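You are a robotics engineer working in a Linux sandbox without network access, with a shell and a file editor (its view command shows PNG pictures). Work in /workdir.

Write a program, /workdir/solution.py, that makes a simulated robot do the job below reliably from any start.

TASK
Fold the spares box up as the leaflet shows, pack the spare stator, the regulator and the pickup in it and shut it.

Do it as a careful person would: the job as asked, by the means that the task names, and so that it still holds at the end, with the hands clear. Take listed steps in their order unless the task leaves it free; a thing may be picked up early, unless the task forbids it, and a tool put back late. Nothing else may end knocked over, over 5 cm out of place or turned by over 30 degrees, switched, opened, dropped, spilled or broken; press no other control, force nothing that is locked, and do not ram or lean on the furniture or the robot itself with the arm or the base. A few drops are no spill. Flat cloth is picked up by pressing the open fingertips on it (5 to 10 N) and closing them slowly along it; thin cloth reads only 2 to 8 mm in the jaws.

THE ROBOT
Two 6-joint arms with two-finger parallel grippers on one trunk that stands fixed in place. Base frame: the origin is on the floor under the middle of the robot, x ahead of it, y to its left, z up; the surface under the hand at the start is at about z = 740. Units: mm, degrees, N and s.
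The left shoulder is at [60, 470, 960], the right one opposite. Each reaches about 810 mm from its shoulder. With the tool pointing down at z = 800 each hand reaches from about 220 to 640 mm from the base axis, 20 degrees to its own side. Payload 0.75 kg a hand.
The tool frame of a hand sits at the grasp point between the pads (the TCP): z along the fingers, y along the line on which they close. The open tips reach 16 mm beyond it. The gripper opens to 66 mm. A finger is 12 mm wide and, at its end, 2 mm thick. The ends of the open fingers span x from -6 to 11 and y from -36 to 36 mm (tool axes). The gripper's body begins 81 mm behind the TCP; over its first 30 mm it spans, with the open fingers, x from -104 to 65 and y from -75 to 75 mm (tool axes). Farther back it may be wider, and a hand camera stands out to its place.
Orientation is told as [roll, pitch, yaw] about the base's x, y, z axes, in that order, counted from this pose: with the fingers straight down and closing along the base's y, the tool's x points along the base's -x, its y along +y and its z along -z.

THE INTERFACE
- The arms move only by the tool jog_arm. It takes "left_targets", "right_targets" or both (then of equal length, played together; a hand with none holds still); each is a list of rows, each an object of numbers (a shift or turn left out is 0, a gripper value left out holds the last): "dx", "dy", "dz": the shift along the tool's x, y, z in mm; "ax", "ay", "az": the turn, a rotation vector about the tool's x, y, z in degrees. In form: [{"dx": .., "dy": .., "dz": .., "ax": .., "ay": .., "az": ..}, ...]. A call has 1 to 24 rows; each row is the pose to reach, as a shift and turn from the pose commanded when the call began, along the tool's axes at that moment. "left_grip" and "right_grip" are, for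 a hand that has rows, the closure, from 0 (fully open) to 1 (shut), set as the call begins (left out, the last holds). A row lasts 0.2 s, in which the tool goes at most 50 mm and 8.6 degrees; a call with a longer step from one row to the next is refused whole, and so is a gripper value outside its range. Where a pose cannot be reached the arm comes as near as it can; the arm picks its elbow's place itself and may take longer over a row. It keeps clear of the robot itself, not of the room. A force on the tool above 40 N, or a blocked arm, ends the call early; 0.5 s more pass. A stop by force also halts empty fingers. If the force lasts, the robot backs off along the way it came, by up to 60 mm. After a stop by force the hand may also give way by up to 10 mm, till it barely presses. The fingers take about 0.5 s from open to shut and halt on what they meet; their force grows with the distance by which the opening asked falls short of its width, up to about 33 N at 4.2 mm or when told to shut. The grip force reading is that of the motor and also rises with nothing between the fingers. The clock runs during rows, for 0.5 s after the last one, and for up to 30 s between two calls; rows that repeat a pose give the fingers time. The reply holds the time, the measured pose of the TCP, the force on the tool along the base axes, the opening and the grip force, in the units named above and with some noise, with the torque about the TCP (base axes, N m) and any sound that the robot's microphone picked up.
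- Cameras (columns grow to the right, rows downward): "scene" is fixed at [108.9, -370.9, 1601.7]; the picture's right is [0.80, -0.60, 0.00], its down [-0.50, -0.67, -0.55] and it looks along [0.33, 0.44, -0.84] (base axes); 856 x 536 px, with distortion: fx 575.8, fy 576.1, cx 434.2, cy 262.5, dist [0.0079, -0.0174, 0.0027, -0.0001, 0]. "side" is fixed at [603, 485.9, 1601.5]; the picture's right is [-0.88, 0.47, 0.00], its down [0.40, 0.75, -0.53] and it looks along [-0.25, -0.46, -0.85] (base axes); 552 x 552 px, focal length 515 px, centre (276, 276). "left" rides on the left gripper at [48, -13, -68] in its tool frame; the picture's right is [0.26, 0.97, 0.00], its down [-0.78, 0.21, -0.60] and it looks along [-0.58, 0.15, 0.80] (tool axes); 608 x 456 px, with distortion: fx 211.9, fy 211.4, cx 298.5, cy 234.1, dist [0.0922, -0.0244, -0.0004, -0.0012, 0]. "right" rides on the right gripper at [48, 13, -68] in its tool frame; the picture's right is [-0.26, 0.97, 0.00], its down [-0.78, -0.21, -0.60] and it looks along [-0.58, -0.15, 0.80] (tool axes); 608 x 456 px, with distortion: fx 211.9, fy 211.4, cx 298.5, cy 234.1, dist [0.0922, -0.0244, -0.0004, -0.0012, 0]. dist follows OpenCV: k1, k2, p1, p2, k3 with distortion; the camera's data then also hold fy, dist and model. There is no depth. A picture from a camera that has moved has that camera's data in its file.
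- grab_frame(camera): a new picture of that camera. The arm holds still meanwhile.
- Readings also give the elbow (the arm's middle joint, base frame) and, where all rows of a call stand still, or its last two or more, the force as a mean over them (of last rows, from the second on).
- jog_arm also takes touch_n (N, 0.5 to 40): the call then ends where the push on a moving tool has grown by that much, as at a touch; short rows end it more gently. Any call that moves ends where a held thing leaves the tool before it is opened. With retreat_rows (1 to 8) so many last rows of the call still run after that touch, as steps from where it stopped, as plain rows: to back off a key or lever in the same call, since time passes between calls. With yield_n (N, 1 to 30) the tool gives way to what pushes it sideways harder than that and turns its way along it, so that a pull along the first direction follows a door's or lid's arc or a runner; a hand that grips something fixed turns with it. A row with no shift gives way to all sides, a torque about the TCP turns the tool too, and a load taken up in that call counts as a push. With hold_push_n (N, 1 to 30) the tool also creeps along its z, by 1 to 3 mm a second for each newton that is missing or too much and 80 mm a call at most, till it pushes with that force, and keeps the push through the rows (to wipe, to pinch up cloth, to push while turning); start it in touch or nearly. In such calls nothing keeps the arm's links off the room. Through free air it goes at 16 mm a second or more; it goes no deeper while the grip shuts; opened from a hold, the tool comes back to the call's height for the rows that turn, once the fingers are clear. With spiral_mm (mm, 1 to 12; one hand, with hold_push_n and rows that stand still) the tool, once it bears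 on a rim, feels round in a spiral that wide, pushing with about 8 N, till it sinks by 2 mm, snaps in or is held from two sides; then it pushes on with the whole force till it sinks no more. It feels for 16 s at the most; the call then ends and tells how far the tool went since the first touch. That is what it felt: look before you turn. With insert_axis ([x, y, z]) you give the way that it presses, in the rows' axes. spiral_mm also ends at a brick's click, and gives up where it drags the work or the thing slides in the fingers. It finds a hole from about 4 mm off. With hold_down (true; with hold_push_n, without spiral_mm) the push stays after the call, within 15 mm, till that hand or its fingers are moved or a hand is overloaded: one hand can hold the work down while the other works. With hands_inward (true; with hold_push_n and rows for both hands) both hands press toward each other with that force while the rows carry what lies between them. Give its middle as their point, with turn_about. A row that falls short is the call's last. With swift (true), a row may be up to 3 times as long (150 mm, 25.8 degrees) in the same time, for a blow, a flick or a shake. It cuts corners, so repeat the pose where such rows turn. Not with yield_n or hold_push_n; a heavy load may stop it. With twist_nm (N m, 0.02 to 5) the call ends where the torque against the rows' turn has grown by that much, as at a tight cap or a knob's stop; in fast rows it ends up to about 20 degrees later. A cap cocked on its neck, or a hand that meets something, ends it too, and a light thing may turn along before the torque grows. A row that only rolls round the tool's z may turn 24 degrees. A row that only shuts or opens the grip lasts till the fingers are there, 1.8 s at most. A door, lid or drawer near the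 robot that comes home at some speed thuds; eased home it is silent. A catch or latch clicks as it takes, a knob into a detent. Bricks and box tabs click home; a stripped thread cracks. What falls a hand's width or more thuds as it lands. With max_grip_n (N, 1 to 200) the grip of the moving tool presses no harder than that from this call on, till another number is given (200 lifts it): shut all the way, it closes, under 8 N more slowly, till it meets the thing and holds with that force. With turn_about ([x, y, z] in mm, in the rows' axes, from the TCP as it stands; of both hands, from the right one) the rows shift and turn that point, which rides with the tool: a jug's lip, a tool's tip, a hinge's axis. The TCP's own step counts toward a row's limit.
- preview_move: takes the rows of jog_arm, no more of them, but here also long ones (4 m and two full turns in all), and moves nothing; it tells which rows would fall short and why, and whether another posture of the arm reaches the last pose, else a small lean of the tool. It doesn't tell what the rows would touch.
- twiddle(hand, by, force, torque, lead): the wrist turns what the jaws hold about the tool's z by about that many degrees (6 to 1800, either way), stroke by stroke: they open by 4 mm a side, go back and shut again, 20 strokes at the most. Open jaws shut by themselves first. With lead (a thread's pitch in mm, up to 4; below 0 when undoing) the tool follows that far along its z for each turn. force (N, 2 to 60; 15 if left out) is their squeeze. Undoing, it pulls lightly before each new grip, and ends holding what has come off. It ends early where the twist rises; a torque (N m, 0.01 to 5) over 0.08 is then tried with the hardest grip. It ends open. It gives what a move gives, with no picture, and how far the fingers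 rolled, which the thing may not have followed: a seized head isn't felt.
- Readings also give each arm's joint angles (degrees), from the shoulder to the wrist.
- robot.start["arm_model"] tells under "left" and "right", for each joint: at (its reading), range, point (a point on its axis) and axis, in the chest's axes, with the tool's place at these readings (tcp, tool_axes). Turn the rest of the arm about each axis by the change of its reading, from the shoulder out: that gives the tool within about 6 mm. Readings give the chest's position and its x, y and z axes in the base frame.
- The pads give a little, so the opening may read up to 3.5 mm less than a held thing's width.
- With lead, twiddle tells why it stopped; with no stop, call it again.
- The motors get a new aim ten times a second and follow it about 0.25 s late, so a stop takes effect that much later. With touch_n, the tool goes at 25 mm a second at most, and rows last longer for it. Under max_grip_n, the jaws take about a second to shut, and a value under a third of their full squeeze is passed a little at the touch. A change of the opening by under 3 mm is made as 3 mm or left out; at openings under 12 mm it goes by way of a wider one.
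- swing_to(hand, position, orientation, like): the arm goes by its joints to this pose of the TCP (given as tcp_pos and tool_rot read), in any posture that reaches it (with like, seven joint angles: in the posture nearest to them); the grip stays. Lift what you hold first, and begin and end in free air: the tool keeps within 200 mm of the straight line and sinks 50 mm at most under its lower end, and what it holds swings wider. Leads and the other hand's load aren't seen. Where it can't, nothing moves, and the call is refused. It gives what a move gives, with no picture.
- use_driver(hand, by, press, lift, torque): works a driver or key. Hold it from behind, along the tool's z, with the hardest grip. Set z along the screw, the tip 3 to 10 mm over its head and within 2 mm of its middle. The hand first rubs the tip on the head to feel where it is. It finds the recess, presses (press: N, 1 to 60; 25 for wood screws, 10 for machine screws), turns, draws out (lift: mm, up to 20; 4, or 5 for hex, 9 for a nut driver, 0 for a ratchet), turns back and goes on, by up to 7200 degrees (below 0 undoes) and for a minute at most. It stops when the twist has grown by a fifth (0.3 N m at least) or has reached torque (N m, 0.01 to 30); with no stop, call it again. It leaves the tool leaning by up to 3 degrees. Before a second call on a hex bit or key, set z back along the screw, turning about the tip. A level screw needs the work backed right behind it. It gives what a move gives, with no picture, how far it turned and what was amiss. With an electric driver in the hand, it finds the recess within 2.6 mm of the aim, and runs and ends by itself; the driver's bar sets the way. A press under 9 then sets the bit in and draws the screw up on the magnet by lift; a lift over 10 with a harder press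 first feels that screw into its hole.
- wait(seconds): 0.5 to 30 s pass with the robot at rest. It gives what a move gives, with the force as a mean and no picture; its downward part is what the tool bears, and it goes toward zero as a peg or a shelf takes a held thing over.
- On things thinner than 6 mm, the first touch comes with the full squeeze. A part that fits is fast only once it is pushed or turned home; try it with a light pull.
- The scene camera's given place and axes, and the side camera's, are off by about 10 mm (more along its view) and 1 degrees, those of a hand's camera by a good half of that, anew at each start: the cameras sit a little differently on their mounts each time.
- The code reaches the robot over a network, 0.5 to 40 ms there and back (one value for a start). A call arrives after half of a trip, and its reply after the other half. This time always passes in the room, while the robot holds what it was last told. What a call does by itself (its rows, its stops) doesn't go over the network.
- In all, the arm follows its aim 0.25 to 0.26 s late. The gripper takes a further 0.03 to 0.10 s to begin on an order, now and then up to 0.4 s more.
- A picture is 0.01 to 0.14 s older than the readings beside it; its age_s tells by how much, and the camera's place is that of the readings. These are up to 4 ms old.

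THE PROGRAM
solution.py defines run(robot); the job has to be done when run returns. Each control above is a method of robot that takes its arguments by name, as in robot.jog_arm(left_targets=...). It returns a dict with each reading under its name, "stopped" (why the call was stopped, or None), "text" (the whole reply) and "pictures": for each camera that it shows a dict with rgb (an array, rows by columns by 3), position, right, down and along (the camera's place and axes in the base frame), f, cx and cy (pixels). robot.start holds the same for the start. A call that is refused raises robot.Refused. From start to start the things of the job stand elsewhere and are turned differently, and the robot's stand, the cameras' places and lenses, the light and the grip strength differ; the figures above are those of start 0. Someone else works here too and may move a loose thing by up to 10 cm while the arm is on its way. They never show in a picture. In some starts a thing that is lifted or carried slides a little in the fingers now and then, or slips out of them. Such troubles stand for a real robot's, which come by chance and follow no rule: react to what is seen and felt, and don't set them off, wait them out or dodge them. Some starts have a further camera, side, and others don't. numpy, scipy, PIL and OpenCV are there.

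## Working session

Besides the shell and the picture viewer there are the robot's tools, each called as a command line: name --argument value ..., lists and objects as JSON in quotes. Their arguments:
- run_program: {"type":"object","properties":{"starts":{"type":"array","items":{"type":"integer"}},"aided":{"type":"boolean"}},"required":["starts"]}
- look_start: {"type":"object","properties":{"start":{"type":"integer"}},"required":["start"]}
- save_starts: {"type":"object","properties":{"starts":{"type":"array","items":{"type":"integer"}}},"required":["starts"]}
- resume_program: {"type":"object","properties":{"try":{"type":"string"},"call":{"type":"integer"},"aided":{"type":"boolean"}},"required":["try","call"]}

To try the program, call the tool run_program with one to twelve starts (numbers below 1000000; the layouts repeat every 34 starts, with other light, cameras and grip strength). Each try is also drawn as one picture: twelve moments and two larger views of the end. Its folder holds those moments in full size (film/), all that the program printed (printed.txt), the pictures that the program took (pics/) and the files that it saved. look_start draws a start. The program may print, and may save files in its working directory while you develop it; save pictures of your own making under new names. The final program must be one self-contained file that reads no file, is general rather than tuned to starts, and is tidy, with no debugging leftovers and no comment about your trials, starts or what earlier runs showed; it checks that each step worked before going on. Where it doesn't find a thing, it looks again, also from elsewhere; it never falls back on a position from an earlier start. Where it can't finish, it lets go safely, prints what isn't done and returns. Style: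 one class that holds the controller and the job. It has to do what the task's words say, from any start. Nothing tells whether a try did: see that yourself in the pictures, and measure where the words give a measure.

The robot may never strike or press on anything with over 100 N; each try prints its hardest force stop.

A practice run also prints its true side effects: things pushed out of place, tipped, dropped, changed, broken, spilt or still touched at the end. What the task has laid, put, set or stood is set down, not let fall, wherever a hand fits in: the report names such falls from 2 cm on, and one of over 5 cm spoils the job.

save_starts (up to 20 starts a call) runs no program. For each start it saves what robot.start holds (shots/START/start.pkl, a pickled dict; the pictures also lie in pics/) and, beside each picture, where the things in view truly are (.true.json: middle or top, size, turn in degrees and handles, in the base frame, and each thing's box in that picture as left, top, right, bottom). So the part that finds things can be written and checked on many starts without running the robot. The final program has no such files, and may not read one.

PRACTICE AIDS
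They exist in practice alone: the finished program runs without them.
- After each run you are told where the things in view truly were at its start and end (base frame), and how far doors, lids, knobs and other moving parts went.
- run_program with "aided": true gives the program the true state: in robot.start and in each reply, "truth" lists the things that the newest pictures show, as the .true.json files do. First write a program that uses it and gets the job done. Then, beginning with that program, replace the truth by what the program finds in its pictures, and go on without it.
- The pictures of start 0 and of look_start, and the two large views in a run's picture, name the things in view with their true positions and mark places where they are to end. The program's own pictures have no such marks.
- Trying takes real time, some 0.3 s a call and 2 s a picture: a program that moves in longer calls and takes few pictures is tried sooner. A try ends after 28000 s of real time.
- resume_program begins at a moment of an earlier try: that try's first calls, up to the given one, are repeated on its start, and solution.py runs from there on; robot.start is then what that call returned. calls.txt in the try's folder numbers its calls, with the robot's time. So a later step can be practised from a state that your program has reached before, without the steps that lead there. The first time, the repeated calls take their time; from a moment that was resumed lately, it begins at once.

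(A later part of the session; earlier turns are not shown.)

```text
truly, parts that move: spares box back wall turns from 90 (shut) to 0 (open) degrees: -0 at the start, -2.3 to 90.5 on the way, 87.5 at the end; spares box right back ear turns from 90 (shut) to 0 (open) degrees: 0 at the start, -78 to 162.3 on the way, 89.4 at the end; spares box right side turns from 90 (shut) to 0 (open) degrees: 0 at the start, 0 to 161 on the way, 89.8 at the end; spares box inner wall turns from 90 (shut) to 0 (open) degrees: -0 at the start, -0 to 110.8 on the way, 99 at the end; spares box lid turns from 90 (shut) to 0 (open) degrees: 0 at the start, -0.3 to 92.6 on the way, 92.3 at the end; spares box wall top turns from 90 (shut) to 0 (open) degrees: -0 at the start, -0.5 to 98.5 on the way, 80.1 at the end; spares box left back ear turns from 90 (shut) to 0 (open) degrees: 0 at the start, -78.9 to 164.1 on the way, 89.5 at the end; spares box right lid wing turns from 90 (shut) to 0 (open) degrees: 0 at the start, 0 to 172 on the way, 88.9 at the end
Trying to move the stator out of the way: the stator isn't where it was.
Trying to move the stator out of the way: not all parts are to be seen.
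The box is folded, packed and shut.

start 212: the program ran to its end; ended at 1058 s after 756 calls; force stops 0; side effects: none; picture: runs/084_start212/film.png
truly, at the start (base frame, mm): spares box middle [368.0, 165.0, 741.0], turned 15.0 degrees; spare stator middle [314.0, -234.0, 753.0], turned 27.0 degrees; spares box inside top [368.0, 166.0, 743.0], turned 15.0 degrees; regulator middle [380.0, -119.0, 751.0], turned -2.0 degrees; pickup middle [293.0, -90.0, 750.0], turned 114.0 degrees; spares box front wall middle [394.0, 66.0, 741.0], turned to -0.0 degrees (shut 90.0, open 0.0); spares box wall top middle [401.0, 38.0, 741.0], turned to -0.0 degrees (shut 90.0, open 0.0); spares box left side middle [250.0, 134.0, 741.0], turned to 0.0 degrees (shut 90.0, open 0.0); spares box left front ear middle [276.0, 35.0, 741.0], turned to -0.0 degrees (shut 90.0, open 0.0); spares box inner wall middle [409.0, 10.0, 741.0], turned to -0.0 degrees (shut 90.0, open 0.0); spares box back wall middle [342.0, 264.0, 741.0], turned to -0.0 degrees (shut 90.0, open 0.0); spares box left back ear middle [224.0, 232.0, 741.0], turned to 0.0 degrees (shut 90.0, open 0.0); spares box right side middle [486.0, 196.0, 741.0], turned to 0.0 degrees (shut 90.0, open 0.0); spares box right front ear middle [512.0, 97.0, 741.0], turned to -0.0 degrees (shut 90.0, open 0.0); spares box right back ear middle [460.0, 294.0, 741.0], turned to 0.0 degrees (shut 90.0, open 0.0); spares box lid middle [317.0, 357.0, 741.0], turned to 0.0 degrees (shut 90.0, open 0.0)
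truly, at the end (base frame, mm): spares box middle [390.0, -87.0, 741.0], turned 1.0 degrees; spares box inside top [390.0, -86.0, 743.0], turned 1.0 degrees; spares box wall top middle [391.0, -161.0, 793.0], turned to 79.4 degrees (shut 90.0, open 0.0); spares box front wall middle [391.0, -164.0, 767.0], turned to 89.5 degrees (shut 90.0, open 0.0); spares box lid flap middle [391.0, -152.0, 774.0], turned to 88.0 degrees (shut 90.0, open 0.0); spares box inner wall middle [391.0, -157.0, 769.0], turned to 99.6 degrees (shut 90.0, open 0.0); spares box lid middle [390.0, -80.0, 794.0], turned to 91.6 degrees (shut 90.0, open 0.0); spares box left lid wing middle [298.0, -85.0, 774.0], turned to 89.6 degrees (shut 90.0, open 0.0); spares box left side middle [293.0, -89.0, 767.0], turned to 90.1 degrees (shut 90.0, open 0.0); spares box right lid wing middle [482.0, -82.0, 774.0], turned to 89.6 degrees (shut 90.0, open 0.0); spares box right side middle [486.0, -86.0, 767.0], turned to 89.6 degrees (shut 90.0, open 0.0); spares box back wall middle [388.0, -10.0, 767.0], turned to 87.4 degrees (shut 90.0, open 0.0); nozzle middle [410.0, -595.0, 764.0], turned 90.0 degrees; nozzle cap middle [326.0, -604.0, 757.0], turned 93.0 degrees; nozzle cap middle [260.0, -604.0, 757.0], turned 90.0 degrees; primer bottle middle [495.0, -625.0, 785.0], turned -90.0 degrees
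truly, parts that move: spares box front wall turns from 90 (shut) to 0 (open) degrees: -0 at the start, -3.7 to 90.6 on the way, 89.5 at the end; spares box wall top turns from 90 (shut) to 0 (open) degrees: -0 at the start, -0.7 to 98.6 on the way, 79.4 at the end; spares box left side turns from 90 (shut) to 0 (open) degrees: 0 at the start, 0 to 161.7 on the way, 90.1 at the end; spares box left front ear turns from 90 (shut) to 0 (open) degrees: -0 at the start, -78.9 to 164.5 on the way, 89.6 at the end; spares box inner wall turns from 90 (shut) to 0 (open) degrees: -0 at the start, -0 to 107.2 on the way, 99.6 at the end; spares box back wall turns from 90 (shut) to 0 (open) degrees: -0 at the start, -3.9 to 90.5 on the way, 87.4 at the end; spares box left back ear turns from 90 (shut) to 0 (open) degrees: 0 at the start, -78.9 to 163 on the way, 89.5 at the end; spares box right side turns from 90 (shut) to 0 (open) degrees: 0 at the start, 0 to 161.3 on the way, 89.6 at the end
The box is folded, packed and shut.

start 214: the program ran to its end; ended at 1190 s after 815 calls; force stops 0; side effects: none; picture: runs/084_start214/film.png
truly, at the start (base frame, mm): spares box middle [402.0, 144.0, 741.0], turned -1.0 degrees; spare stator middle [562.0, -126.0, 753.0], turned 50.0 degrees; spares box inside top [402.0, 146.0, 743.0], turned -1.0 degrees; regulator middle [425.0, -99.0, 751.0], turned 68.0 degrees; pickup middle [337.0, -192.0, 750.0], turned 164.0 degrees; spares box left side middle [280.0, 146.0, 741.0], turned to 0.0 degrees (shut 90.0, open 0.0); spares box left front ear middle [278.0, 44.0, 741.0], turned to -0.0 degrees (shut 90.0, open 0.0); spares box left back ear middle [282.0, 248.0, 741.0], turned to 0.0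 degrees (shut 90.0, open 0.0); spares box front wall middle [400.0, 42.0, 741.0], turned to -0.0 degrees (shut 90.0, open 0.0); spares box back wall middle [404.0, 246.0, 741.0], turned to -0.0 degrees (shut 90.0, open 0.0); spares box wall top middle [400.0, 13.0, 741.0], turned to -0.0 degrees (shut 90.0, open 0.0); spares box inner wall middle [399.0, -16.0, 741.0], turned to -0.0 degrees (shut 90.0, open 0.0); spares box right side middle [524.0, 142.0, 741.0], turned to 0.0 degrees (shut 90.0, open 0.0); spares box left lid wing middle [294.0, 348.0, 741.0], turned to 0.0 degrees (shut 90.0, open 0.0); spares box lid middle [406.0, 343.0, 741.0], turned to 0.0 degrees (shut 90.0, open 0.0); spares box right front ear middle [522.0, 39.0, 741.0], turned to -0.0 degrees (shut 90.0, open 0.0)
truly, at the end (base frame, mm): spares box middle [381.0, -89.0, 741.0], turned 2.0 degrees; spares box inside top [381.0, -88.0, 743.0], turned 2.0 degrees; spares box wall top middle [384.0, -163.0, 793.0], turned to 79.2 degrees (shut 90.0, open 0.0); spares box front wall middle [384.0, -166.0, 767.0], turned to 89.5 degrees (shut 90.0, open 0.0); spares box lid flap middle [383.0, -154.0, 774.0], turned to 88.0 degrees (shut 90.0, open 0.0); spares box inner wall middle [384.0, -159.0, 769.0], turned to 99.9 degrees (shut 90.0, open 0.0); spares box lid middle [381.0, -82.0, 794.0], turned to 91.6 degrees (shut 90.0, open 0.0); spares box left lid wing middle [290.0, -88.0, 774.0], turned to 90.4 degrees (shut 90.0, open 0.0); spares box left side middle [285.0, -92.0, 767.0], turned to 90.0 degrees (shut 90.0, open 0.0); spares box right lid wing middle [473.0, -83.0, 774.0], turned to 89.9 degrees (shut 90.0, open 0.0); spares box right side middle [478.0, -86.0, 767.0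], turned to 89.7 degrees (shut 90.0, open 0.0); nozzle cap middle [376.0, -554.0, 757.0], turned 93.0 degrees; nozzle cap middle [310.0, -554.0, 757.0], turned 90.0 degrees; nozzle middle [460.0, -545.0, 764.0], turned 90.0 degrees; spares box back wall middle [379.0, -12.0, 767.0], turned to 87.4 degrees (shut 90.0, open 0.0); nozzle middle [460.0, -595.0, 764.0], turned 90.0 degrees
truly, parts that move: spares box left side turns from 90 (shut) to 0 (open) degrees: 0 at the start, 0 to 161.8 on the way, 90 at the end; spares box left front ear turns from 90 (shut) to 0 (open) degrees: -0 at the start, -78.9 to 163 on the way, 89.6 at the end; spares box left back ear turns from 90 (shut) to 0 (open) degrees: 0 at the start, -78.9 to 162.3 on the way, 89.5 at the end; spares box front wall turns from 90 (shut) to 0 (open) degrees: -0 at the start, -2.5 to 90.6 on the way, 89.5 at the end; spares box back wall turns from 90 (shut) to 0 (open) degrees: -0 at the start, -2.9 to 90.5 on the way, 87.4 at the end; spares box wall top turns from 90 (shut) to 0 (open) degrees: -0 at the start, -0.6 to 98.4 on the way, 79.2 at the end; spares box inner wall turns from 90 (shut) to 0 (open) degrees: -0 at the start, -0 to 111.9 on the way, 99.9 at the end; spares box right side turns from 90 (shut) to 0 (open) degrees: 0 at the start, 0 to 160.9 on the way, 89.7 at the end
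Trying to pack the stator: the fingers don't get round the stator.
Trying to pack the stator: the stator isn't where it was.
The box is folded, packed and shut.

start 219: the program ran to its end; ended at 1087 s after 772 calls; force stops 0; side effects: none; picture: runs/084_start219/film.png
truly, at the start (base frame, mm): spares box middle [323.0, 100.0, 741.0], turned 10.0 degrees; spare stator middle [551.0, -97.0, 753.0], turned 8.0 degrees; spares box inside top [323.0, 102.0, 743.0], turned 10.0 degrees; regulator middle [356.0, -341.0, 751.0], turned -118.0 degrees; pickup middle [475.0, -257.0, 750.0], turned -32.0 degrees; spares box front wall middle [341.0, -1.0, 741.0], turned to -0.0 degrees (shut 90.0, open 0.0); spares box right side middle [444.0, 122.0, 741.0], turned to 0.0 degrees (shut 90.0, open 0.0); spares box back wall middle [305.0, 201.0, 741.0], turned to -0.0 degrees (shut 90.0, open 0.0); spares box wall top middle [346.0, -29.0, 741.0], turned to -0.0 degrees (shut 90.0, open 0.0); spares box right front ear middle [461.0, 21.0, 741.0], turned to -0.0 degrees (shut 90.0, open 0.0); spares box left side middle [203.0, 79.0, 741.0], turned to 0.0 degrees (shut 90.0, open 0.0); spares box inner wall middle [351.0, -57.0, 741.0], turned to -0.0 degrees (shut 90.0, open 0.0); spares box right back ear middle [426.0, 222.0, 741.0], turned to 0.0 degrees (shut 90.0, open 0.0); spares box left front ear middle [221.0, -22.0, 741.0], turned to -0.0 degrees (shut 90.0, open 0.0); spares box left back ear middle [185.0, 179.0, 741.0], turned to 0.0 degrees (shut 90.0, open 0.0); spares box lid middle [288.0, 296.0, 741.0], turned to 0.0 degrees (shut 90.0, open 0.0)
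truly, at the end (base frame, mm): spares box middle [396.0, -82.0, 741.0], turned 1.0 degrees; spares box inside top [396.0, -81.0, 743.0], turned 1.0 degrees; spares box wall top middle [398.0, -156.0, 793.0], turned to 79.6 degrees (shut 90.0, open 0.0); spares box front wall middle [398.0, -159.0, 767.0], turned to 89.5 degrees (shut 90.0, open 0.0); spares box inner wall middle [398.0, -152.0, 769.0], turned to 99.5 degrees (shut 90.0, open 0.0); spares box lid flap middle [397.0, -148.0, 772.0], turned to 87.5 degrees (shut 90.0, open 0.0); spares box lid middle [396.0, -75.0, 793.0], turned to 92.1 degrees (shut 90.0, open 0.0); spares box left lid wing middle [304.0, -80.0, 773.0], turned to 88.7 degrees (shut 90.0, open 0.0); spares box left side middle [300.0, -84.0, 767.0], turned to 89.9 degrees (shut 90.0, open 0.0); leaflet middle [618.0, 227.0, 873.0], turned -90.0 degrees; spares box right lid wing middle [488.0, -77.0, 773.0], turned to 89.6 degrees (shut 90.0, open 0.0); spares box right side middle [493.0, -80.0, 767.0], turned to 89.8 degrees (shut 90.0, open 0.0); spares box back wall middle [395.0, -5.0, 767.0], turned to 87.5 degrees (shut 90.0, open 0.0); nozzle middle [360.0, -645.0, 764.0], turned 90.0 degrees; primer bottle middle [445.0, -675.0, 785.0], turned -90.0 degrees; nozzle middle [360.0, -695.0, 764.0], turned 90.0 degrees
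truly, parts that move: spares box front wall turns from 90 (shut) to 0 (open) degrees: -0 at the start, -2.7 to 90.6 on the way, 89.5 at the end; spares box right side turns from 90 (shut) to 0 (open) degrees: 0 at the start, 0 to 161 on the way, 89.8 at the end; spares box back wall turns from 90 (shut) to 0 (open) degrees: -0 at the start, -3.6 to 90.5 on the way, 87.5 at the end; spares box wall top turns from 90 (shut) to 0 (open) degrees: -0 at the start, -0.6 to 98.4 on the way, 79.6 at the end; spares box right front ear turns from 90 (shut) to 0 (open) degrees: -0 at the start, -78 to 161.4 on the way, 89.6 at the end; spares box left side turns from 90 (shut) to 0 (open) degrees: 0 at the start, 0 to 161.8 on the way, 89.9 at the end; spares box inner wall turns from 90 (shut) to 0 (open) degrees: -0 at the start, -0 to 111.3 on the way, 99.5 at the end; spares box right back ear turns from 90 (shut) to 0 (open) degrees: 0 at the start, -78 to 163.2 on the way, 89.4 at the end
Trying to pack the pickup: the jaws missed the pickup.
Trying to pack the pickup: the pickup isn't where it was.
The box is folded, packed and shut.

start 220: the program ran to its end; ended at 1190 s after 840 calls; force stops 0; side effects: none; picture: runs/084_start220/film.png
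truly, at the start (base frame, mm): spares box middle [468.0, 244.0, 741.0], turned 34.0 degrees; spare stator middle [524.0, -177.0, 753.0], turned 73.0 degrees; spares box inside top [467.0, 246.0, 743.0], turned 34.0 degrees; regulator middle [514.0, -58.0, 751.0], turned -66.0 degrees; pickup middle [307.0, -129.0, 750.0], turned 81.0 degrees; spares box left side middle [366.0, 176.0, 741.0], turned to 0.0 degrees (shut 90.0, open 0.0); spares box left back ear middle [310.0, 261.0, 741.0], turned to 0.0 degrees (shut 90.0, open 0.0); spares box left front ear middle [423.0, 91.0, 741.0], turned to -0.0 degrees (shut 90.0, open 0.0); spares box back wall middle [411.0, 329.0, 741.0], turned to -0.0 degrees (shut 90.0, open 0.0); spares box front wall middle [524.0, 159.0, 741.0], turned to -0.0 degrees (shut 90.0, open 0.0); spares box wall top middle [540.0, 135.0, 741.0], turned to -0.0 degrees (shut 90.0, open 0.0); spares box left lid wing middle [263.0, 351.0, 741.0], turned to 0.0 degrees (shut 90.0, open 0.0); spares box inner wall middle [556.0, 111.0, 741.0], turned to -0.0 degrees (shut 90.0, open 0.0); spares box lid middle [357.0, 410.0, 741.0], turned to -0.0 degrees (shut 90.0, open 0.0); spares box right side middle [569.0, 312.0, 741.0], turned to 0.0 degrees (shut 90.0, open 0.0); spares box right back ear middle [513.0, 396.0, 741.0], turned to 0.0 degrees (shut 90.0, open 0.0)
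truly, at the end (base frame, mm): spares box middle [384.0, -88.0, 741.0], turned 3.0 degrees; spares box inside top [384.0, -86.0, 743.0], turned 3.0 degrees; spares box wall top middle [387.0, -161.0, 793.0], turned to 80.5 degrees (shut 90.0, open 0.0); spares box front wall middle [387.0, -164.0, 767.0], turned to 89.5 degrees (shut 90.0, open 0.0); spares box inner wall middle [387.0, -157.0, 769.0], turned to 98.6 degrees (shut 90.0, open 0.0); spares box lid flap middle [387.0, -153.0, 771.0], turned to 87.0 degrees (shut 90.0, open 0.0); spares box lid middle [384.0, -81.0, 792.0], turned to 92.7 degrees (shut 90.0, open 0.0); spares box left lid wing middle [291.0, -88.0, 773.0], turned to 88.2 degrees (shut 90.0, open 0.0); spares box left side middle [287.0, -92.0, 767.0], turned to 89.9 degrees (shut 90.0, open 0.0); nozzle cap middle [376.0, -504.0, 757.0], turned 93.0 degrees; nozzle cap middle [310.0, -504.0, 757.0], turned 90.0 degrees; nozzle middle [460.0, -495.0, 764.0], turned 90.0 degrees; spares box right lid wing middle [476.0, -79.0, 773.0], turned to 89.7 degrees (shut 90.0, open 0.0); spares box right side middle [480.0, -83.0, 767.0], turned to 89.8 degrees (shut 90.0, open 0.0); nozzle middle [460.0, -545.0, 764.0], turned 90.0 degrees; spares box back wall middle [380.0, -10.0, 767.0], turned to 87.5 degrees (shut 90.0, open 0.0)
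truly, parts that move: spares box left side turns from 90 (shut) to 0 (open) degrees: 0 at the start, 0 to 161.8 on the way, 89.9 at the end; spares box left back ear turns from 90 (shut) to 0 (open) degrees: 0 at the start, -78.9 to 162.9 on the way, 89.5 at the end; spares box left front ear turns from 90 (shut) to 0 (open) degrees: -0 at the start, -78.9 to 165.5 on the way, 89.6 at the end; spares box back wall turns from 90 (shut) to 0 (open) degrees: -0 at the start, -3.3 to 90.5 on the way, 87.5 at the end; spares box front wall turns from 90 (shut) to 0 (open) degrees: -0 at the start, -1.9 to 90.6 on the way, 89.5 at the end; spares box wall top turns from 90 (shut) to 0 (open) degrees: -0 at the start, -0.6 to 98.5 on the way, 80.5 at the end; spares box left lid wing turns from 90 (shut) to 0 (open) degrees: 0 at the start, 0 to 172 on the way, 88.2 at the end; spares box inner wall turns from 90 (shut) to 0 (open) degrees: -0 at the start, -0.1 to 110.4 on the way, 98.6 at the end
The box is folded, packed and shut.

start 221: the program ran to its end; ended at 1333 s after 946 calls; force stops 3, the hardest at 46 N; side effects: none; picture: runs/084_start221/film.png
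truly, at the start (base frame, mm): spares box middle [483.0, 232.0, 741.0], turned 6.0 degrees; spare stator middle [539.0, -62.0, 753.0], turned 159.0 degrees; spares box inside top [483.0, 234.0, 743.0], turned 6.0 degrees; regulator middle [327.0, -107.0, 751.0], turned 111.0 degrees; pickup middle [362.0, -25.0, 750.0], turned -175.0 degrees; spares box left side middle [362.0, 219.0, 741.0], turned to 0.0 degrees (shut 90.0, open 0.0); spares box left front ear middle [373.0, 117.0, 741.0], turned to -0.0 degrees (shut 90.0, open 0.0); spares box left back ear middle [351.0, 320.0, 741.0], turned to 0.0 degrees (shut 90.0, open 0.0); spares box front wall middle [494.0, 131.0, 741.0], turned to -0.0 degrees (shut 90.0, open 0.0); spares box back wall middle [472.0, 334.0, 741.0], turned to -0.0 degrees (shut 90.0, open 0.0); spares box wall top middle [498.0, 102.0, 741.0], turned to -0.0 degrees (shut 90.0, open 0.0); spares box inner wall middle [501.0, 74.0, 741.0], turned to -0.0 degrees (shut 90.0, open 0.0); spares box left lid wing middle [350.0, 422.0, 741.0], turned to 0.0 degrees (shut 90.0, open 0.0); spares box right side middle [605.0, 246.0, 741.0], turned to 0.0 degrees (shut 90.0, open 0.0); spares box lid middle [462.0, 431.0, 741.0], turned to 0.0 degrees (shut 90.0, open 0.0); spares box right front ear middle [616.0, 144.0, 741.0], turned to -0.0 degrees (shut 90.0, open 0.0)
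truly, at the end (base frame, mm): spares box middle [393.0, -67.0, 741.0], turned 6.0 degrees; spare stator middle [352.0, -73.0, 756.0], turned 150.0 degrees; spares box inside top [393.0, -65.0, 743.0], turned 6.0 degrees; regulator middle [439.0, -45.0, 754.0], turned 97.0 degrees; pickup middle [443.0, -101.0, 753.0], turned 96.0 degrees; spares box wall top middle [401.0, -140.0, 792.0], turned to 90.6 degrees (shut 90.0, open 0.0); spares box lid flap middle [379.0, 67.0, 922.0], turned to 67.6 degrees (shut 90.0, open 0.0); spares box front wall middle [401.0, -143.0, 767.0], turned to 89.4 degrees (shut 90.0, open 0.0); spares box lid middle [378.0, 68.0, 840.0], turned to 42.1 degrees (shut 90.0, open 0.0); spares box left lid wing middle [289.0, 40.0, 848.0], turned to 89.4 degrees (shut 90.0, open 0.0); nozzle cap middle [376.0, -504.0, 757.0], turned 93.0 degrees; spares box right lid wing middle [472.0, 60.0, 848.0], turned to 90.3 degrees (shut 90.0, open 0.0); nozzle cap middle [310.0, -504.0, 757.0], turned 90.0 degrees; spares box left side middle [297.0, -77.0, 767.0], turned to 89.7 degrees (shut 90.0, open 0.0); nozzle middle [460.0, -495.0, 764.0], turned 90.0 degrees; spares box back wall middle [382.0, 31.0, 756.0], turned to 34.4 degrees (shut 90.0, open 0.0)
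truly, parts that move: spares box left side turns from 90 (shut) to 0 (open) degrees: 0 at the start, 0 to 161.8 on the way, 89.7 at the end; spares box left front ear turns from 90 (shut) to 0 (open) degrees: -0 at the start, -78.9 to 163.5 on the way, 89.6 at the end; spares box left back ear turns from 90 (shut) to 0 (open) degrees: 0 at the start, -78.9 to 163.4 on the way, 89.1 at the end; spares box front wall turns from 90 (shut) to 0 (open) degrees: -0 at the start, -3.2 to 90.6 on the way, 89.4 at the end; spares box back wall turns from 90 (shut) to 0 (open) degrees: -0 at the start, -2.8 to 90.5 on the way, 34.4 at the end; spares box wall top turns from 90 (shut) to 0 (open) degrees: -0 at the start, -0.6 to 98.2 on the way, 90.6 at the end; spares box inner wall turns from 90 (shut) to 0 (open) degrees: -0 at the start, -0 to 108.5 on the way, 88.6 at the end; spares box left lid wing turns from 90 (shut) to 0 (open) degrees: 0 at the start, 0 to 172 on the way, 89.4 at the end
Trying to pack the pickup: stopped in row 2 (right hand): the force on the tool passed its limit at 46 N (the readings are from after the stop); the commanded pose is now the measured one.
Trying to pack the pickup: the fingers don't get round the pickup.
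Trying to pack the pickup: stopped in row 1 (right hand): the force on the tool passed its limit at 40 N (the readings are from after the stop); the commanded pose is now the measured one.
Trying to pack the pickup: stopped in row 1 (right hand): the force on the tool passed its limit at 42 N (the readings are from after the stop); the commanded pose is now the measured one.
Trying to pack the pickup: the fingers don't get round the pickup.
Not done: I couldn't pack the pickup, and left the steps after that.

start 222: the program ran to its end; ended at 1130 s after 787 calls; force stops 0; side effects: none; picture: runs/084_start222/film.png
truly, at the start (base frame, mm): spares box middle [335.0, 206.0, 741.0], turned 9.0 degrees; spare stator middle [503.0, -90.0, 753.0], turned 176.0 degrees; spares box inside top [335.0, 208.0, 743.0], turned 9.0 degrees; regulator middle [291.0, -180.0, 751.0], turned 9.0 degrees; pickup middle [439.0, 3.0, 750.0], turned 49.0 degrees; spares box inner wall middle [361.0, 49.0, 741.0], turned to -0.0 degrees (shut 90.0, open 0.0); spares box wall top middle [357.0, 77.0, 741.0], turned to -0.0 degrees (shut 90.0, open 0.0); spares box front wall middle [352.0, 105.0, 741.0], turned to -0.0 degrees (shut 90.0, open 0.0); spares box back wall middle [318.0, 307.0, 741.0], turned to -0.0 degrees (shut 90.0, open 0.0); spares box right side middle [455.0, 226.0, 741.0], turned to 0.0 degrees (shut 90.0, open 0.0); spares box left front ear middle [231.0, 85.0, 741.0], turned to -0.0 degrees (shut 90.0, open 0.0); spares box right back ear middle [438.0, 326.0, 741.0], turned to 0.0 degrees (shut 90.0, open 0.0); spares box left side middle [214.0, 186.0, 741.0], turned to 0.0 degrees (shut 90.0, open 0.0); spares box right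 front ear middle [472.0, 125.0, 741.0], turned to -0.0 degrees (shut 90.0, open 0.0); spares box left back ear middle [198.0, 286.0, 741.0], turned to 0.0 degrees (shut 90.0, open 0.0); spares box lid middle [302.0, 402.0, 741.0], turned to 0.0 degrees (shut 90.0, open 0.0)
truly, at the end (base frame, mm): spares box middle [385.0, -92.0, 741.0], turned 2.0 degrees; spares box inside top [385.0, -90.0, 743.0], turned 2.0 degrees; spares box wall top middle [388.0, -165.0, 793.0], turned to 80.7 degrees (shut 90.0, open 0.0); spares box front wall middle [388.0, -169.0, 767.0], turned to 89.5 degrees (shut 90.0, open 0.0); spares box lid flap middle [388.0, -157.0, 774.0], turned to 88.0 degrees (shut 90.0, open 0.0); spares box inner wall middle [388.0, -162.0, 769.0], turned to 98.4 degrees (shut 90.0, open 0.0); spares box lid middle [385.0, -85.0, 794.0], turned to 91.6 degrees (shut 90.0, open 0.0); spares box left lid wing middle [293.0, -91.0, 774.0], turned to 89.5 degrees (shut 90.0, open 0.0); spares box left side middle [289.0, -95.0, 767.0], turned to 89.9 degrees (shut 90.0, open 0.0); spares box right lid wing middle [477.0, -85.0, 774.0], turned to 90.1 degrees (shut 90.0, open 0.0); spares box right side middle [482.0, -89.0, 767.0], turned to 89.8 degrees (shut 90.0, open 0.0); nozzle middle [410.0, -545.0, 764.0], turned 90.0 degrees; nozzle cap middle [326.0, -554.0, 757.0], turned 93.0 degrees; nozzle cap middle [260.0, -554.0, 757.0], turned 90.0 degrees; spares box back wall middle [383.0, -14.0, 767.0], turned to 87.4 degrees (shut 90.0, open 0.0); primer bottle middle [495.0, -575.0, 785.0], turned -90.0 degrees
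truly, parts that move: spares box inner wall turns from 90 (shut) to 0 (open) degrees: -0 at the start, -0 to 107.5 on the way, 98.4 at the end; spares box wall top turns from 90 (shut) to 0 (open) degrees: -0 at the start, -0.6 to 98.5 on the way, 80.7 at the end; spares box front wall turns from 90 (shut) to 0 (open) degrees: -0 at the start, -2.9 to 90.6 on the way, 89.5 at the end; spares box back wall turns from 90 (shut) to 0 (open) degrees: -0 at the start, -4 to 90.5 on the way, 87.4 at the end; spares box right side turns from 90 (shut) to 0 (open) degrees: 0 at the start, 0 to 160.8 on the way, 89.8 at the end; spares box left front ear turns from 90 (shut) to 0 (open) degrees: -0 at the start, -78.9 to 164.2 on the way, 89.6 at the end; spares box right back ear turns from 90 (shut) to 0 (open) degrees: 0 at the start, -77.4 to 164 on the way, 89.4 at the end; spares box left side turns from 90 (shut) to 0 (open) degrees: 0 at the start, 0 to 161.5 on the way, 89.9 at the end
The box is folded, packed and shut.

start 224: the program ran to its end; ended at 1068 s after 778 calls; force stops 5, the hardest at 46 N; side effects: none; picture: runs/084_start224/film.png
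truly, at the start (base frame, mm): spares box middle [498.0, 253.0, 741.0], turned 22.0 degrees; spare stator middle [562.0, -245.0, 753.0], turned 39.0 degrees; spares box inside top [498.0, 255.0, 743.0], turned 22.0 degrees; regulator middle [419.0, -214.0, 751.0], turned 35.0 degrees; pickup middle [443.0, -17.0, 750.0], turned -108.0 degrees; spares box left side middle [385.0, 207.0, 741.0], turned to 0.0 degrees (shut 90.0, open 0.0); spares box left back ear middle [347.0, 301.0, 741.0], turned to 0.0 degrees (shut 90.0, open 0.0); spares box left front ear middle [425.0, 112.0, 741.0], turned to -0.0 degrees (shut 90.0, open 0.0); spares box back wall middle [460.0, 348.0, 741.0], turned to -0.0 degrees (shut 90.0, open 0.0); spares box front wall middle [537.0, 159.0, 741.0], turned to -0.0 degrees (shut 90.0, open 0.0); spares box left lid wing middle [318.0, 398.0, 741.0], turned to 0.0 degrees (shut 90.0, open 0.0); spares box wall top middle [548.0, 132.0, 741.0], turned to -0.0 degrees (shut 90.0, open 0.0); spares box inner wall middle [559.0, 106.0, 741.0], turned to -0.0 degrees (shut 90.0, open 0.0); spares box lid middle [423.0, 438.0, 741.0], turned to 0.0 degrees (shut 90.0, open 0.0); spares box right side middle [611.0, 300.0, 741.0], turned to 0.0 degrees (shut 90.0, open 0.0); spares box right back ear middle [573.0, 394.0, 741.0], turned to 0.0 degrees (shut 90.0, open 0.0)
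truly, at the end (base frame, mm): spares box middle [450.0, -106.0, 742.0], turned 1.0 degrees; spare stator middle [562.0, -245.0, 753.0], turned 39.0 degrees; spares box inside top [450.0, -105.0, 743.0], turned 1.0 degrees; regulator middle [371.0, -259.0, 751.0], turned 34.0 degrees; pickup middle [467.0, -306.0, 750.0], turned -137.0 degrees; spares box wall top middle [452.0, -180.0, 793.0], turned to 79.4 degrees (shut 90.0, open 0.0); spares box front wall middle [452.0, -183.0, 767.0], turned to 89.5 degrees (shut 90.0, open 0.0); spares box inner wall middle [452.0, -176.0, 769.0], turned to 99.7 degrees (shut 90.0, open 0.0); spares box lid flap middle [443.0, 174.0, 760.0], turned to 63.6 degrees (shut 90.0, open 0.0); spares box left side middle [353.0, -109.0, 767.0], turned to 89.9 degrees (shut 90.0, open 0.0); spares box left lid wing middle [334.0, 93.0, 746.0], turned to 12.6 degrees (shut 90.0, open 0.0); spares box lid middle [445.0, 93.0, 741.0], turned to 0.1 degrees (shut 90.0, open 0.0); spares box left back ear middle [380.0, -38.0, 767.0], turned to 95.9 degrees (shut 90.0, open 0.0); nozzle cap middle [360.0, -554.0, 757.0], turned 90.0 degrees; spares box right side middle [546.0, -104.0, 767.0], turned to 89.8 degrees (shut 90.0, open 0.0); nozzle cap middle [426.0, -554.0, 757.0], turned 93.0 degrees
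truly, parts that move: spares box left side turns from 90 (shut) to 0 (open) degrees: 0 at the start, 0 to 161.8 on the way, 89.9 at the end; spares box left back ear turns from 90 (shut) to 0 (open) degrees: 0 at the start, -78.9 to 172 on the way, 95.9 at the end; spares box left front ear turns from 90 (shut) to 0 (open) degrees: -0 at the start, -78.9 to 163.5 on the way, 89.6 at the end; spares box back wall turns from 90 (shut) to 0 (open) degrees: -0 at the start, -2 to 0.3 on the way, -0.1 at the end; spares box front wall turns from 90 (shut) to 0 (open) degrees: -0 at the start, -2.1 to 90.6 on the way, 89.5 at the end; spares box left lid wing turns from 90 (shut) to 0 (open) degrees: 0 at the start, -0.2 to 39.3 on the way, 12.6 at the end; spares box wall top turns from 90 (shut) to 0 (open) degrees: -0 at the start, -0.4 to 98.5 on the way, 79.4 at the end; spares box inner wall turns from 90 (shut) to 0 (open) degrees: -0 at the start, -0 to 110.1 on the way, 99.7 at the end
Trying to fold the lid's flap and wings: stopped in row 3 (right hand): the force on the tool passed its limit at 40 N (the readings are from after the stop); the commanded pose is now the measured one.
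Trying to fold the lid's flap and wings: stopped in row 8 (left hand): the force on the tool passed its limit at 41 N (the readings are from after the stop); the commanded pose is now the measured one.
Trying to fold the lid's flap and wings: stopped in row 8 (left hand): the force on the tool passed its limit at 42 N (the readings are from after the stop); the commanded pose is now the measured one.
Trying to fold the lid's flap and wings: stopped in row 9 (left hand): the force on the tool passed its limit at 46 N (the readings are from after the stop); the commanded pose is now the measured one.
Trying to fold the lid's flap and wings: stopped in row 7 (left hand): the force on the tool passed its limit at 41 N (the readings are from after the stop); the commanded pose is now the measured one.
Not done: I couldn't fold the lid's flap and wings, and left the steps after that.

start 231: the program ran to its end; ended at 1094 s after 775 calls; force stops 1, the hardest at 40 N; side effects: none; picture: runs/084_start231/film.png
truly, at the start (base frame, mm): spares box middle [385.0, 11.0, 741.0], turned 21.0 degrees; spare stator middle [524.0, -324.0, 753.0], turned -143.0 degrees; spares box inside top [384.0, 13.0, 743.0], turned 21.0 degrees; regulator middle [374.0, -292.0, 751.0], turned 101.0 degrees; pickup middle [486.0, -209.0, 750.0], turned 10.0 degrees; spares box left side middle [270.0, -31.0, 741.0], turned to 0.0 degrees (shut 90.0, open 0.0); spares box back wall middle [349.0, 107.0, 741.0], turned to -0.0 degrees (shut 90.0, open 0.0); spares box front wall middle [421.0, -84.0, 741.0], turned to -0.0 degrees (shut 90.0, open 0.0); spares box left back ear middle [235.0, 64.0, 741.0], turned to 0.0 degrees (shut 90.0, open 0.0); spares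 box left front ear middle [306.0, -127.0, 741.0], turned to -0.0 degrees (shut 90.0, open 0.0); spares box wall top middle [431.0, -111.0, 741.0], turned to -0.0 degrees (shut 90.0, open 0.0); spares box right side middle [499.0, 54.0, 741.0], turned to 0.0 degrees (shut 90.0, open 0.0); spares box inner wall middle [441.0, -138.0, 741.0], turned to -0.0 degrees (shut 90.0, open 0.0); spares box right back ear middle [463.0, 150.0, 741.0], turned to 0.0 degrees (shut 90.0, open 0.0); spares box right front ear middle [535.0, -42.0, 741.0], turned to -0.0 degrees (shut 90.0, open 0.0); spares box lid middle [315.0, 198.0, 741.0], turned to 0.0 degrees (shut 90.0, open 0.0)
truly, at the end (base frame, mm): spares box middle [388.0, -85.0, 741.0], turned 2.0 degrees; spares box inside top [388.0, -83.0, 743.0], turned 2.0 degrees; spares box wall top middle [390.0, -158.0, 793.0], turned to 79.9 degrees (shut 90.0, open 0.0); spares box front wall middle [390.0, -161.0, 767.0], turned to 89.5 degrees (shut 90.0, open 0.0); spares box lid flap middle [390.0, -150.0, 774.0], turned to 88.2 degrees (shut 90.0, open 0.0); spares box inner wall middle [390.0, -154.0, 769.0], turned to 99.2 degrees (shut 90.0, open 0.0); spares box lid middle [388.0, -77.0, 794.0], turned to 91.3 degrees (shut 90.0, open 0.0); spares box left lid wing middle [296.0, -84.0, 775.0], turned to 88.3 degrees (shut 90.0, open 0.0); spares box left side middle [292.0, -87.0, 767.0], turned to 89.9 degrees (shut 90.0, open 0.0); spares box right lid wing middle [480.0, -78.0, 775.0], turned to 90.1 degrees (shut 90.0, open 0.0); spares box right side middle [485.0, -82.0, 767.0], turned to 89.9 degrees (shut 90.0, open 0.0); spares box back wall middle [386.0, -7.0, 767.0], turned to 87.4 degrees (shut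 90.0, open 0.0); leaflet middle [693.0, 198.0, 873.0], turned -99.0 degrees; nozzle middle [410.0, -695.0, 764.0], turned 90.0 degrees
truly, parts that move: spares box left side turns from 90 (shut) to 0 (open) degrees: 0 at the start, 0 to 161.3 on the way, 89.9 at the end; spares box back wall turns from 90 (shut) to 0 (open) degrees: -0 at the start, -4.1 to 90.5 on the way, 87.4 at the end; spares box front wall turns from 90 (shut) to 0 (open) degrees: -0 at the start, -2.7 to 90.6 on the way, 89.5 at the end; spares box left back ear turns from 90 (shut) to 0 (open) degrees: 0 at the start, -78.9 to 163.5 on the way, 89.4 at the end; spares box left front ear turns from 90 (shut) to 0 (open) degrees: -0 at the start, -78.8 to 163.5 on the way, 89.6 at the end; spares box wall top turns from 90 (shut) to 0 (open) degrees: -0 at the start, -0.6 to 98.5 on the way, 79.9 at the end; spares box right side turns from 90 (shut) to 0 (open) degrees: 0 at the start, 0 to 161.6 on the way, 89.9 at the end; spares box inner wall turns from 90 (shut) to 0 (open) degrees: -0 at the start, -0.1 to 110.4 on the way, 99.2 at the end
Trying to raise the near side: stopped in row 3 (right hand): the force on the tool passed its limit at 40 N (the readings are from after the stop); the commanded pose is now the measured one.
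The box is folded, packed and shut.

start 234: the program ran to its end; ended at 1147 s after 817 calls; force stops 1, the hardest at 40 N; side effects: none; picture: runs/084_start234/film.png
truly, at the start (base frame, mm): spares box middle [381.0, -17.0, 741.0], turned 35.0 degrees; spare stator middle [502.0, -373.0, 753.0], turned 78.0 degrees; spares box inside top [380.0, -16.0, 743.0], turned 35.0 degrees; regulator middle [294.0, -235.0, 751.0], turned -1.0 degrees; pickup middle [337.0, -368.0, 750.0], turned 32.0 degrees; spares box left side middle [282.0, -88.0, 741.0], turned to 0.0 degrees (shut 90.0, open 0.0); spares box left back ear middle [223.0, -4.0, 741.0], turned to 0.0 degrees (shut 90.0, open 0.0); spares box back wall middle [322.0, 66.0, 741.0], turned to -0.0 degrees (shut 90.0, open 0.0); spares box left front ear middle [341.0, -171.0, 741.0], turned to -0.0 degrees (shut 90.0, open 0.0); spares box left lid wing middle [173.0, 84.0, 741.0], turned to 0.0 degrees (shut 90.0, open 0.0); spares box front wall middle [440.0, -101.0, 741.0], turned to -0.0 degrees (shut 90.0, open 0.0); spares box lid middle [266.0, 146.0, 741.0], turned to -0.0 degrees (shut 90.0, open 0.0); spares box wall top middle [457.0, -124.0, 741.0], turned to -0.0 degrees (shut 90.0, open 0.0); spares box right side middle [481.0, 53.0, 741.0], turned to 0.0 degrees (shut 90.0, open 0.0); spares box right back ear middle [422.0, 136.0, 741.0], turned to 0.0 degrees (shut 90.0, open 0.0); spares box inner wall middle [473.0, -148.0, 741.0], turned to -0.0 degrees (shut 90.0, open 0.0)
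truly, at the end (base frame, mm): spares box middle [389.0, -83.0, 741.0], turned 2.0 degrees; spares box inside top [389.0, -82.0, 743.0], turned 2.0 degrees; spares box wall top middle [391.0, -157.0, 793.0], turned to 80.1 degrees (shut 90.0, open 0.0); spares box front wall middle [391.0, -160.0, 767.0], turned to 89.5 degrees (shut 90.0, open 0.0); spares box lid flap middle [391.0, -149.0, 774.0], turned to 88.0 degrees (shut 90.0, open 0.0); spares box inner wall middle [391.0, -153.0, 769.0], turned to 99.0 degrees (shut 90.0, open 0.0); spares box lid middle [389.0, -76.0, 794.0], turned to 91.6 degrees (shut 90.0, open 0.0); spares box left lid wing middle [296.0, -83.0, 774.0], turned to 88.9 degrees (shut 90.0, open 0.0); spares box left side middle [292.0, -87.0, 767.0], turned to 89.8 degrees (shut 90.0, open 0.0); spares box right lid wing middle [481.0, -77.0, 774.0], turned to 89.7 degrees (shut 90.0, open 0.0); spares box right side middle [485.0, -80.0, 767.0], turned to 89.8 degrees (shut 90.0, open 0.0); spares box left back ear middle [318.0, -12.0, 767.0], turned to 89.4 degrees (shut 90.0, open 0.0); spares box back wall middle [386.0, -6.0, 767.0], turned to 87.4 degrees (shut 90.0, open 0.0)
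truly, parts that move: spares box left side turns from 90 (shut) to 0 (open) degrees: 0 at the start, 0 to 161.4 on the way, 89.8 at the end; spares box left back ear turns from 90 (shut) to 0 (open) degrees: 0 at the start, -78.9 to 163.9 on the way, 89.4 at the end; spares box back wall turns from 90 (shut) to 0 (open) degrees: -0 at the start, -2.4 to 90.5 on the way, 87.4 at the end; spares box left front ear turns from 90 (shut) to 0 (open) degrees: -0 at the start, -78.9 to 162.4 on the way, 89.6 at the end; spares box left lid wing turns from 90 (shut) to 0 (open) degrees: 0 at the start, 0 to 172 on the way, 88.9 at the end; spares box front wall turns from 90 (shut) to 0 (open) degrees: -0 at the start, -3.1 to 90.6 on the way, 89.5 at the end; spares box lid turns from 90 (shut) to 0 (open) degrees: -0 at the start, -0.3 to 92.4 on the way, 91.6 at the end; spares box wall top turns from 90 (shut) to 0 (open) degrees: -0 at the start, -0.6 to 98.4 on the way, 80.1 at the end
Trying to fold the lid's flap and wings: stopped in row 2 (right hand): the force on the tool passed its limit at 40 N (the readings are from after the stop); the commanded pose is now the measured one.
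The box is folded, packed and shut.
```

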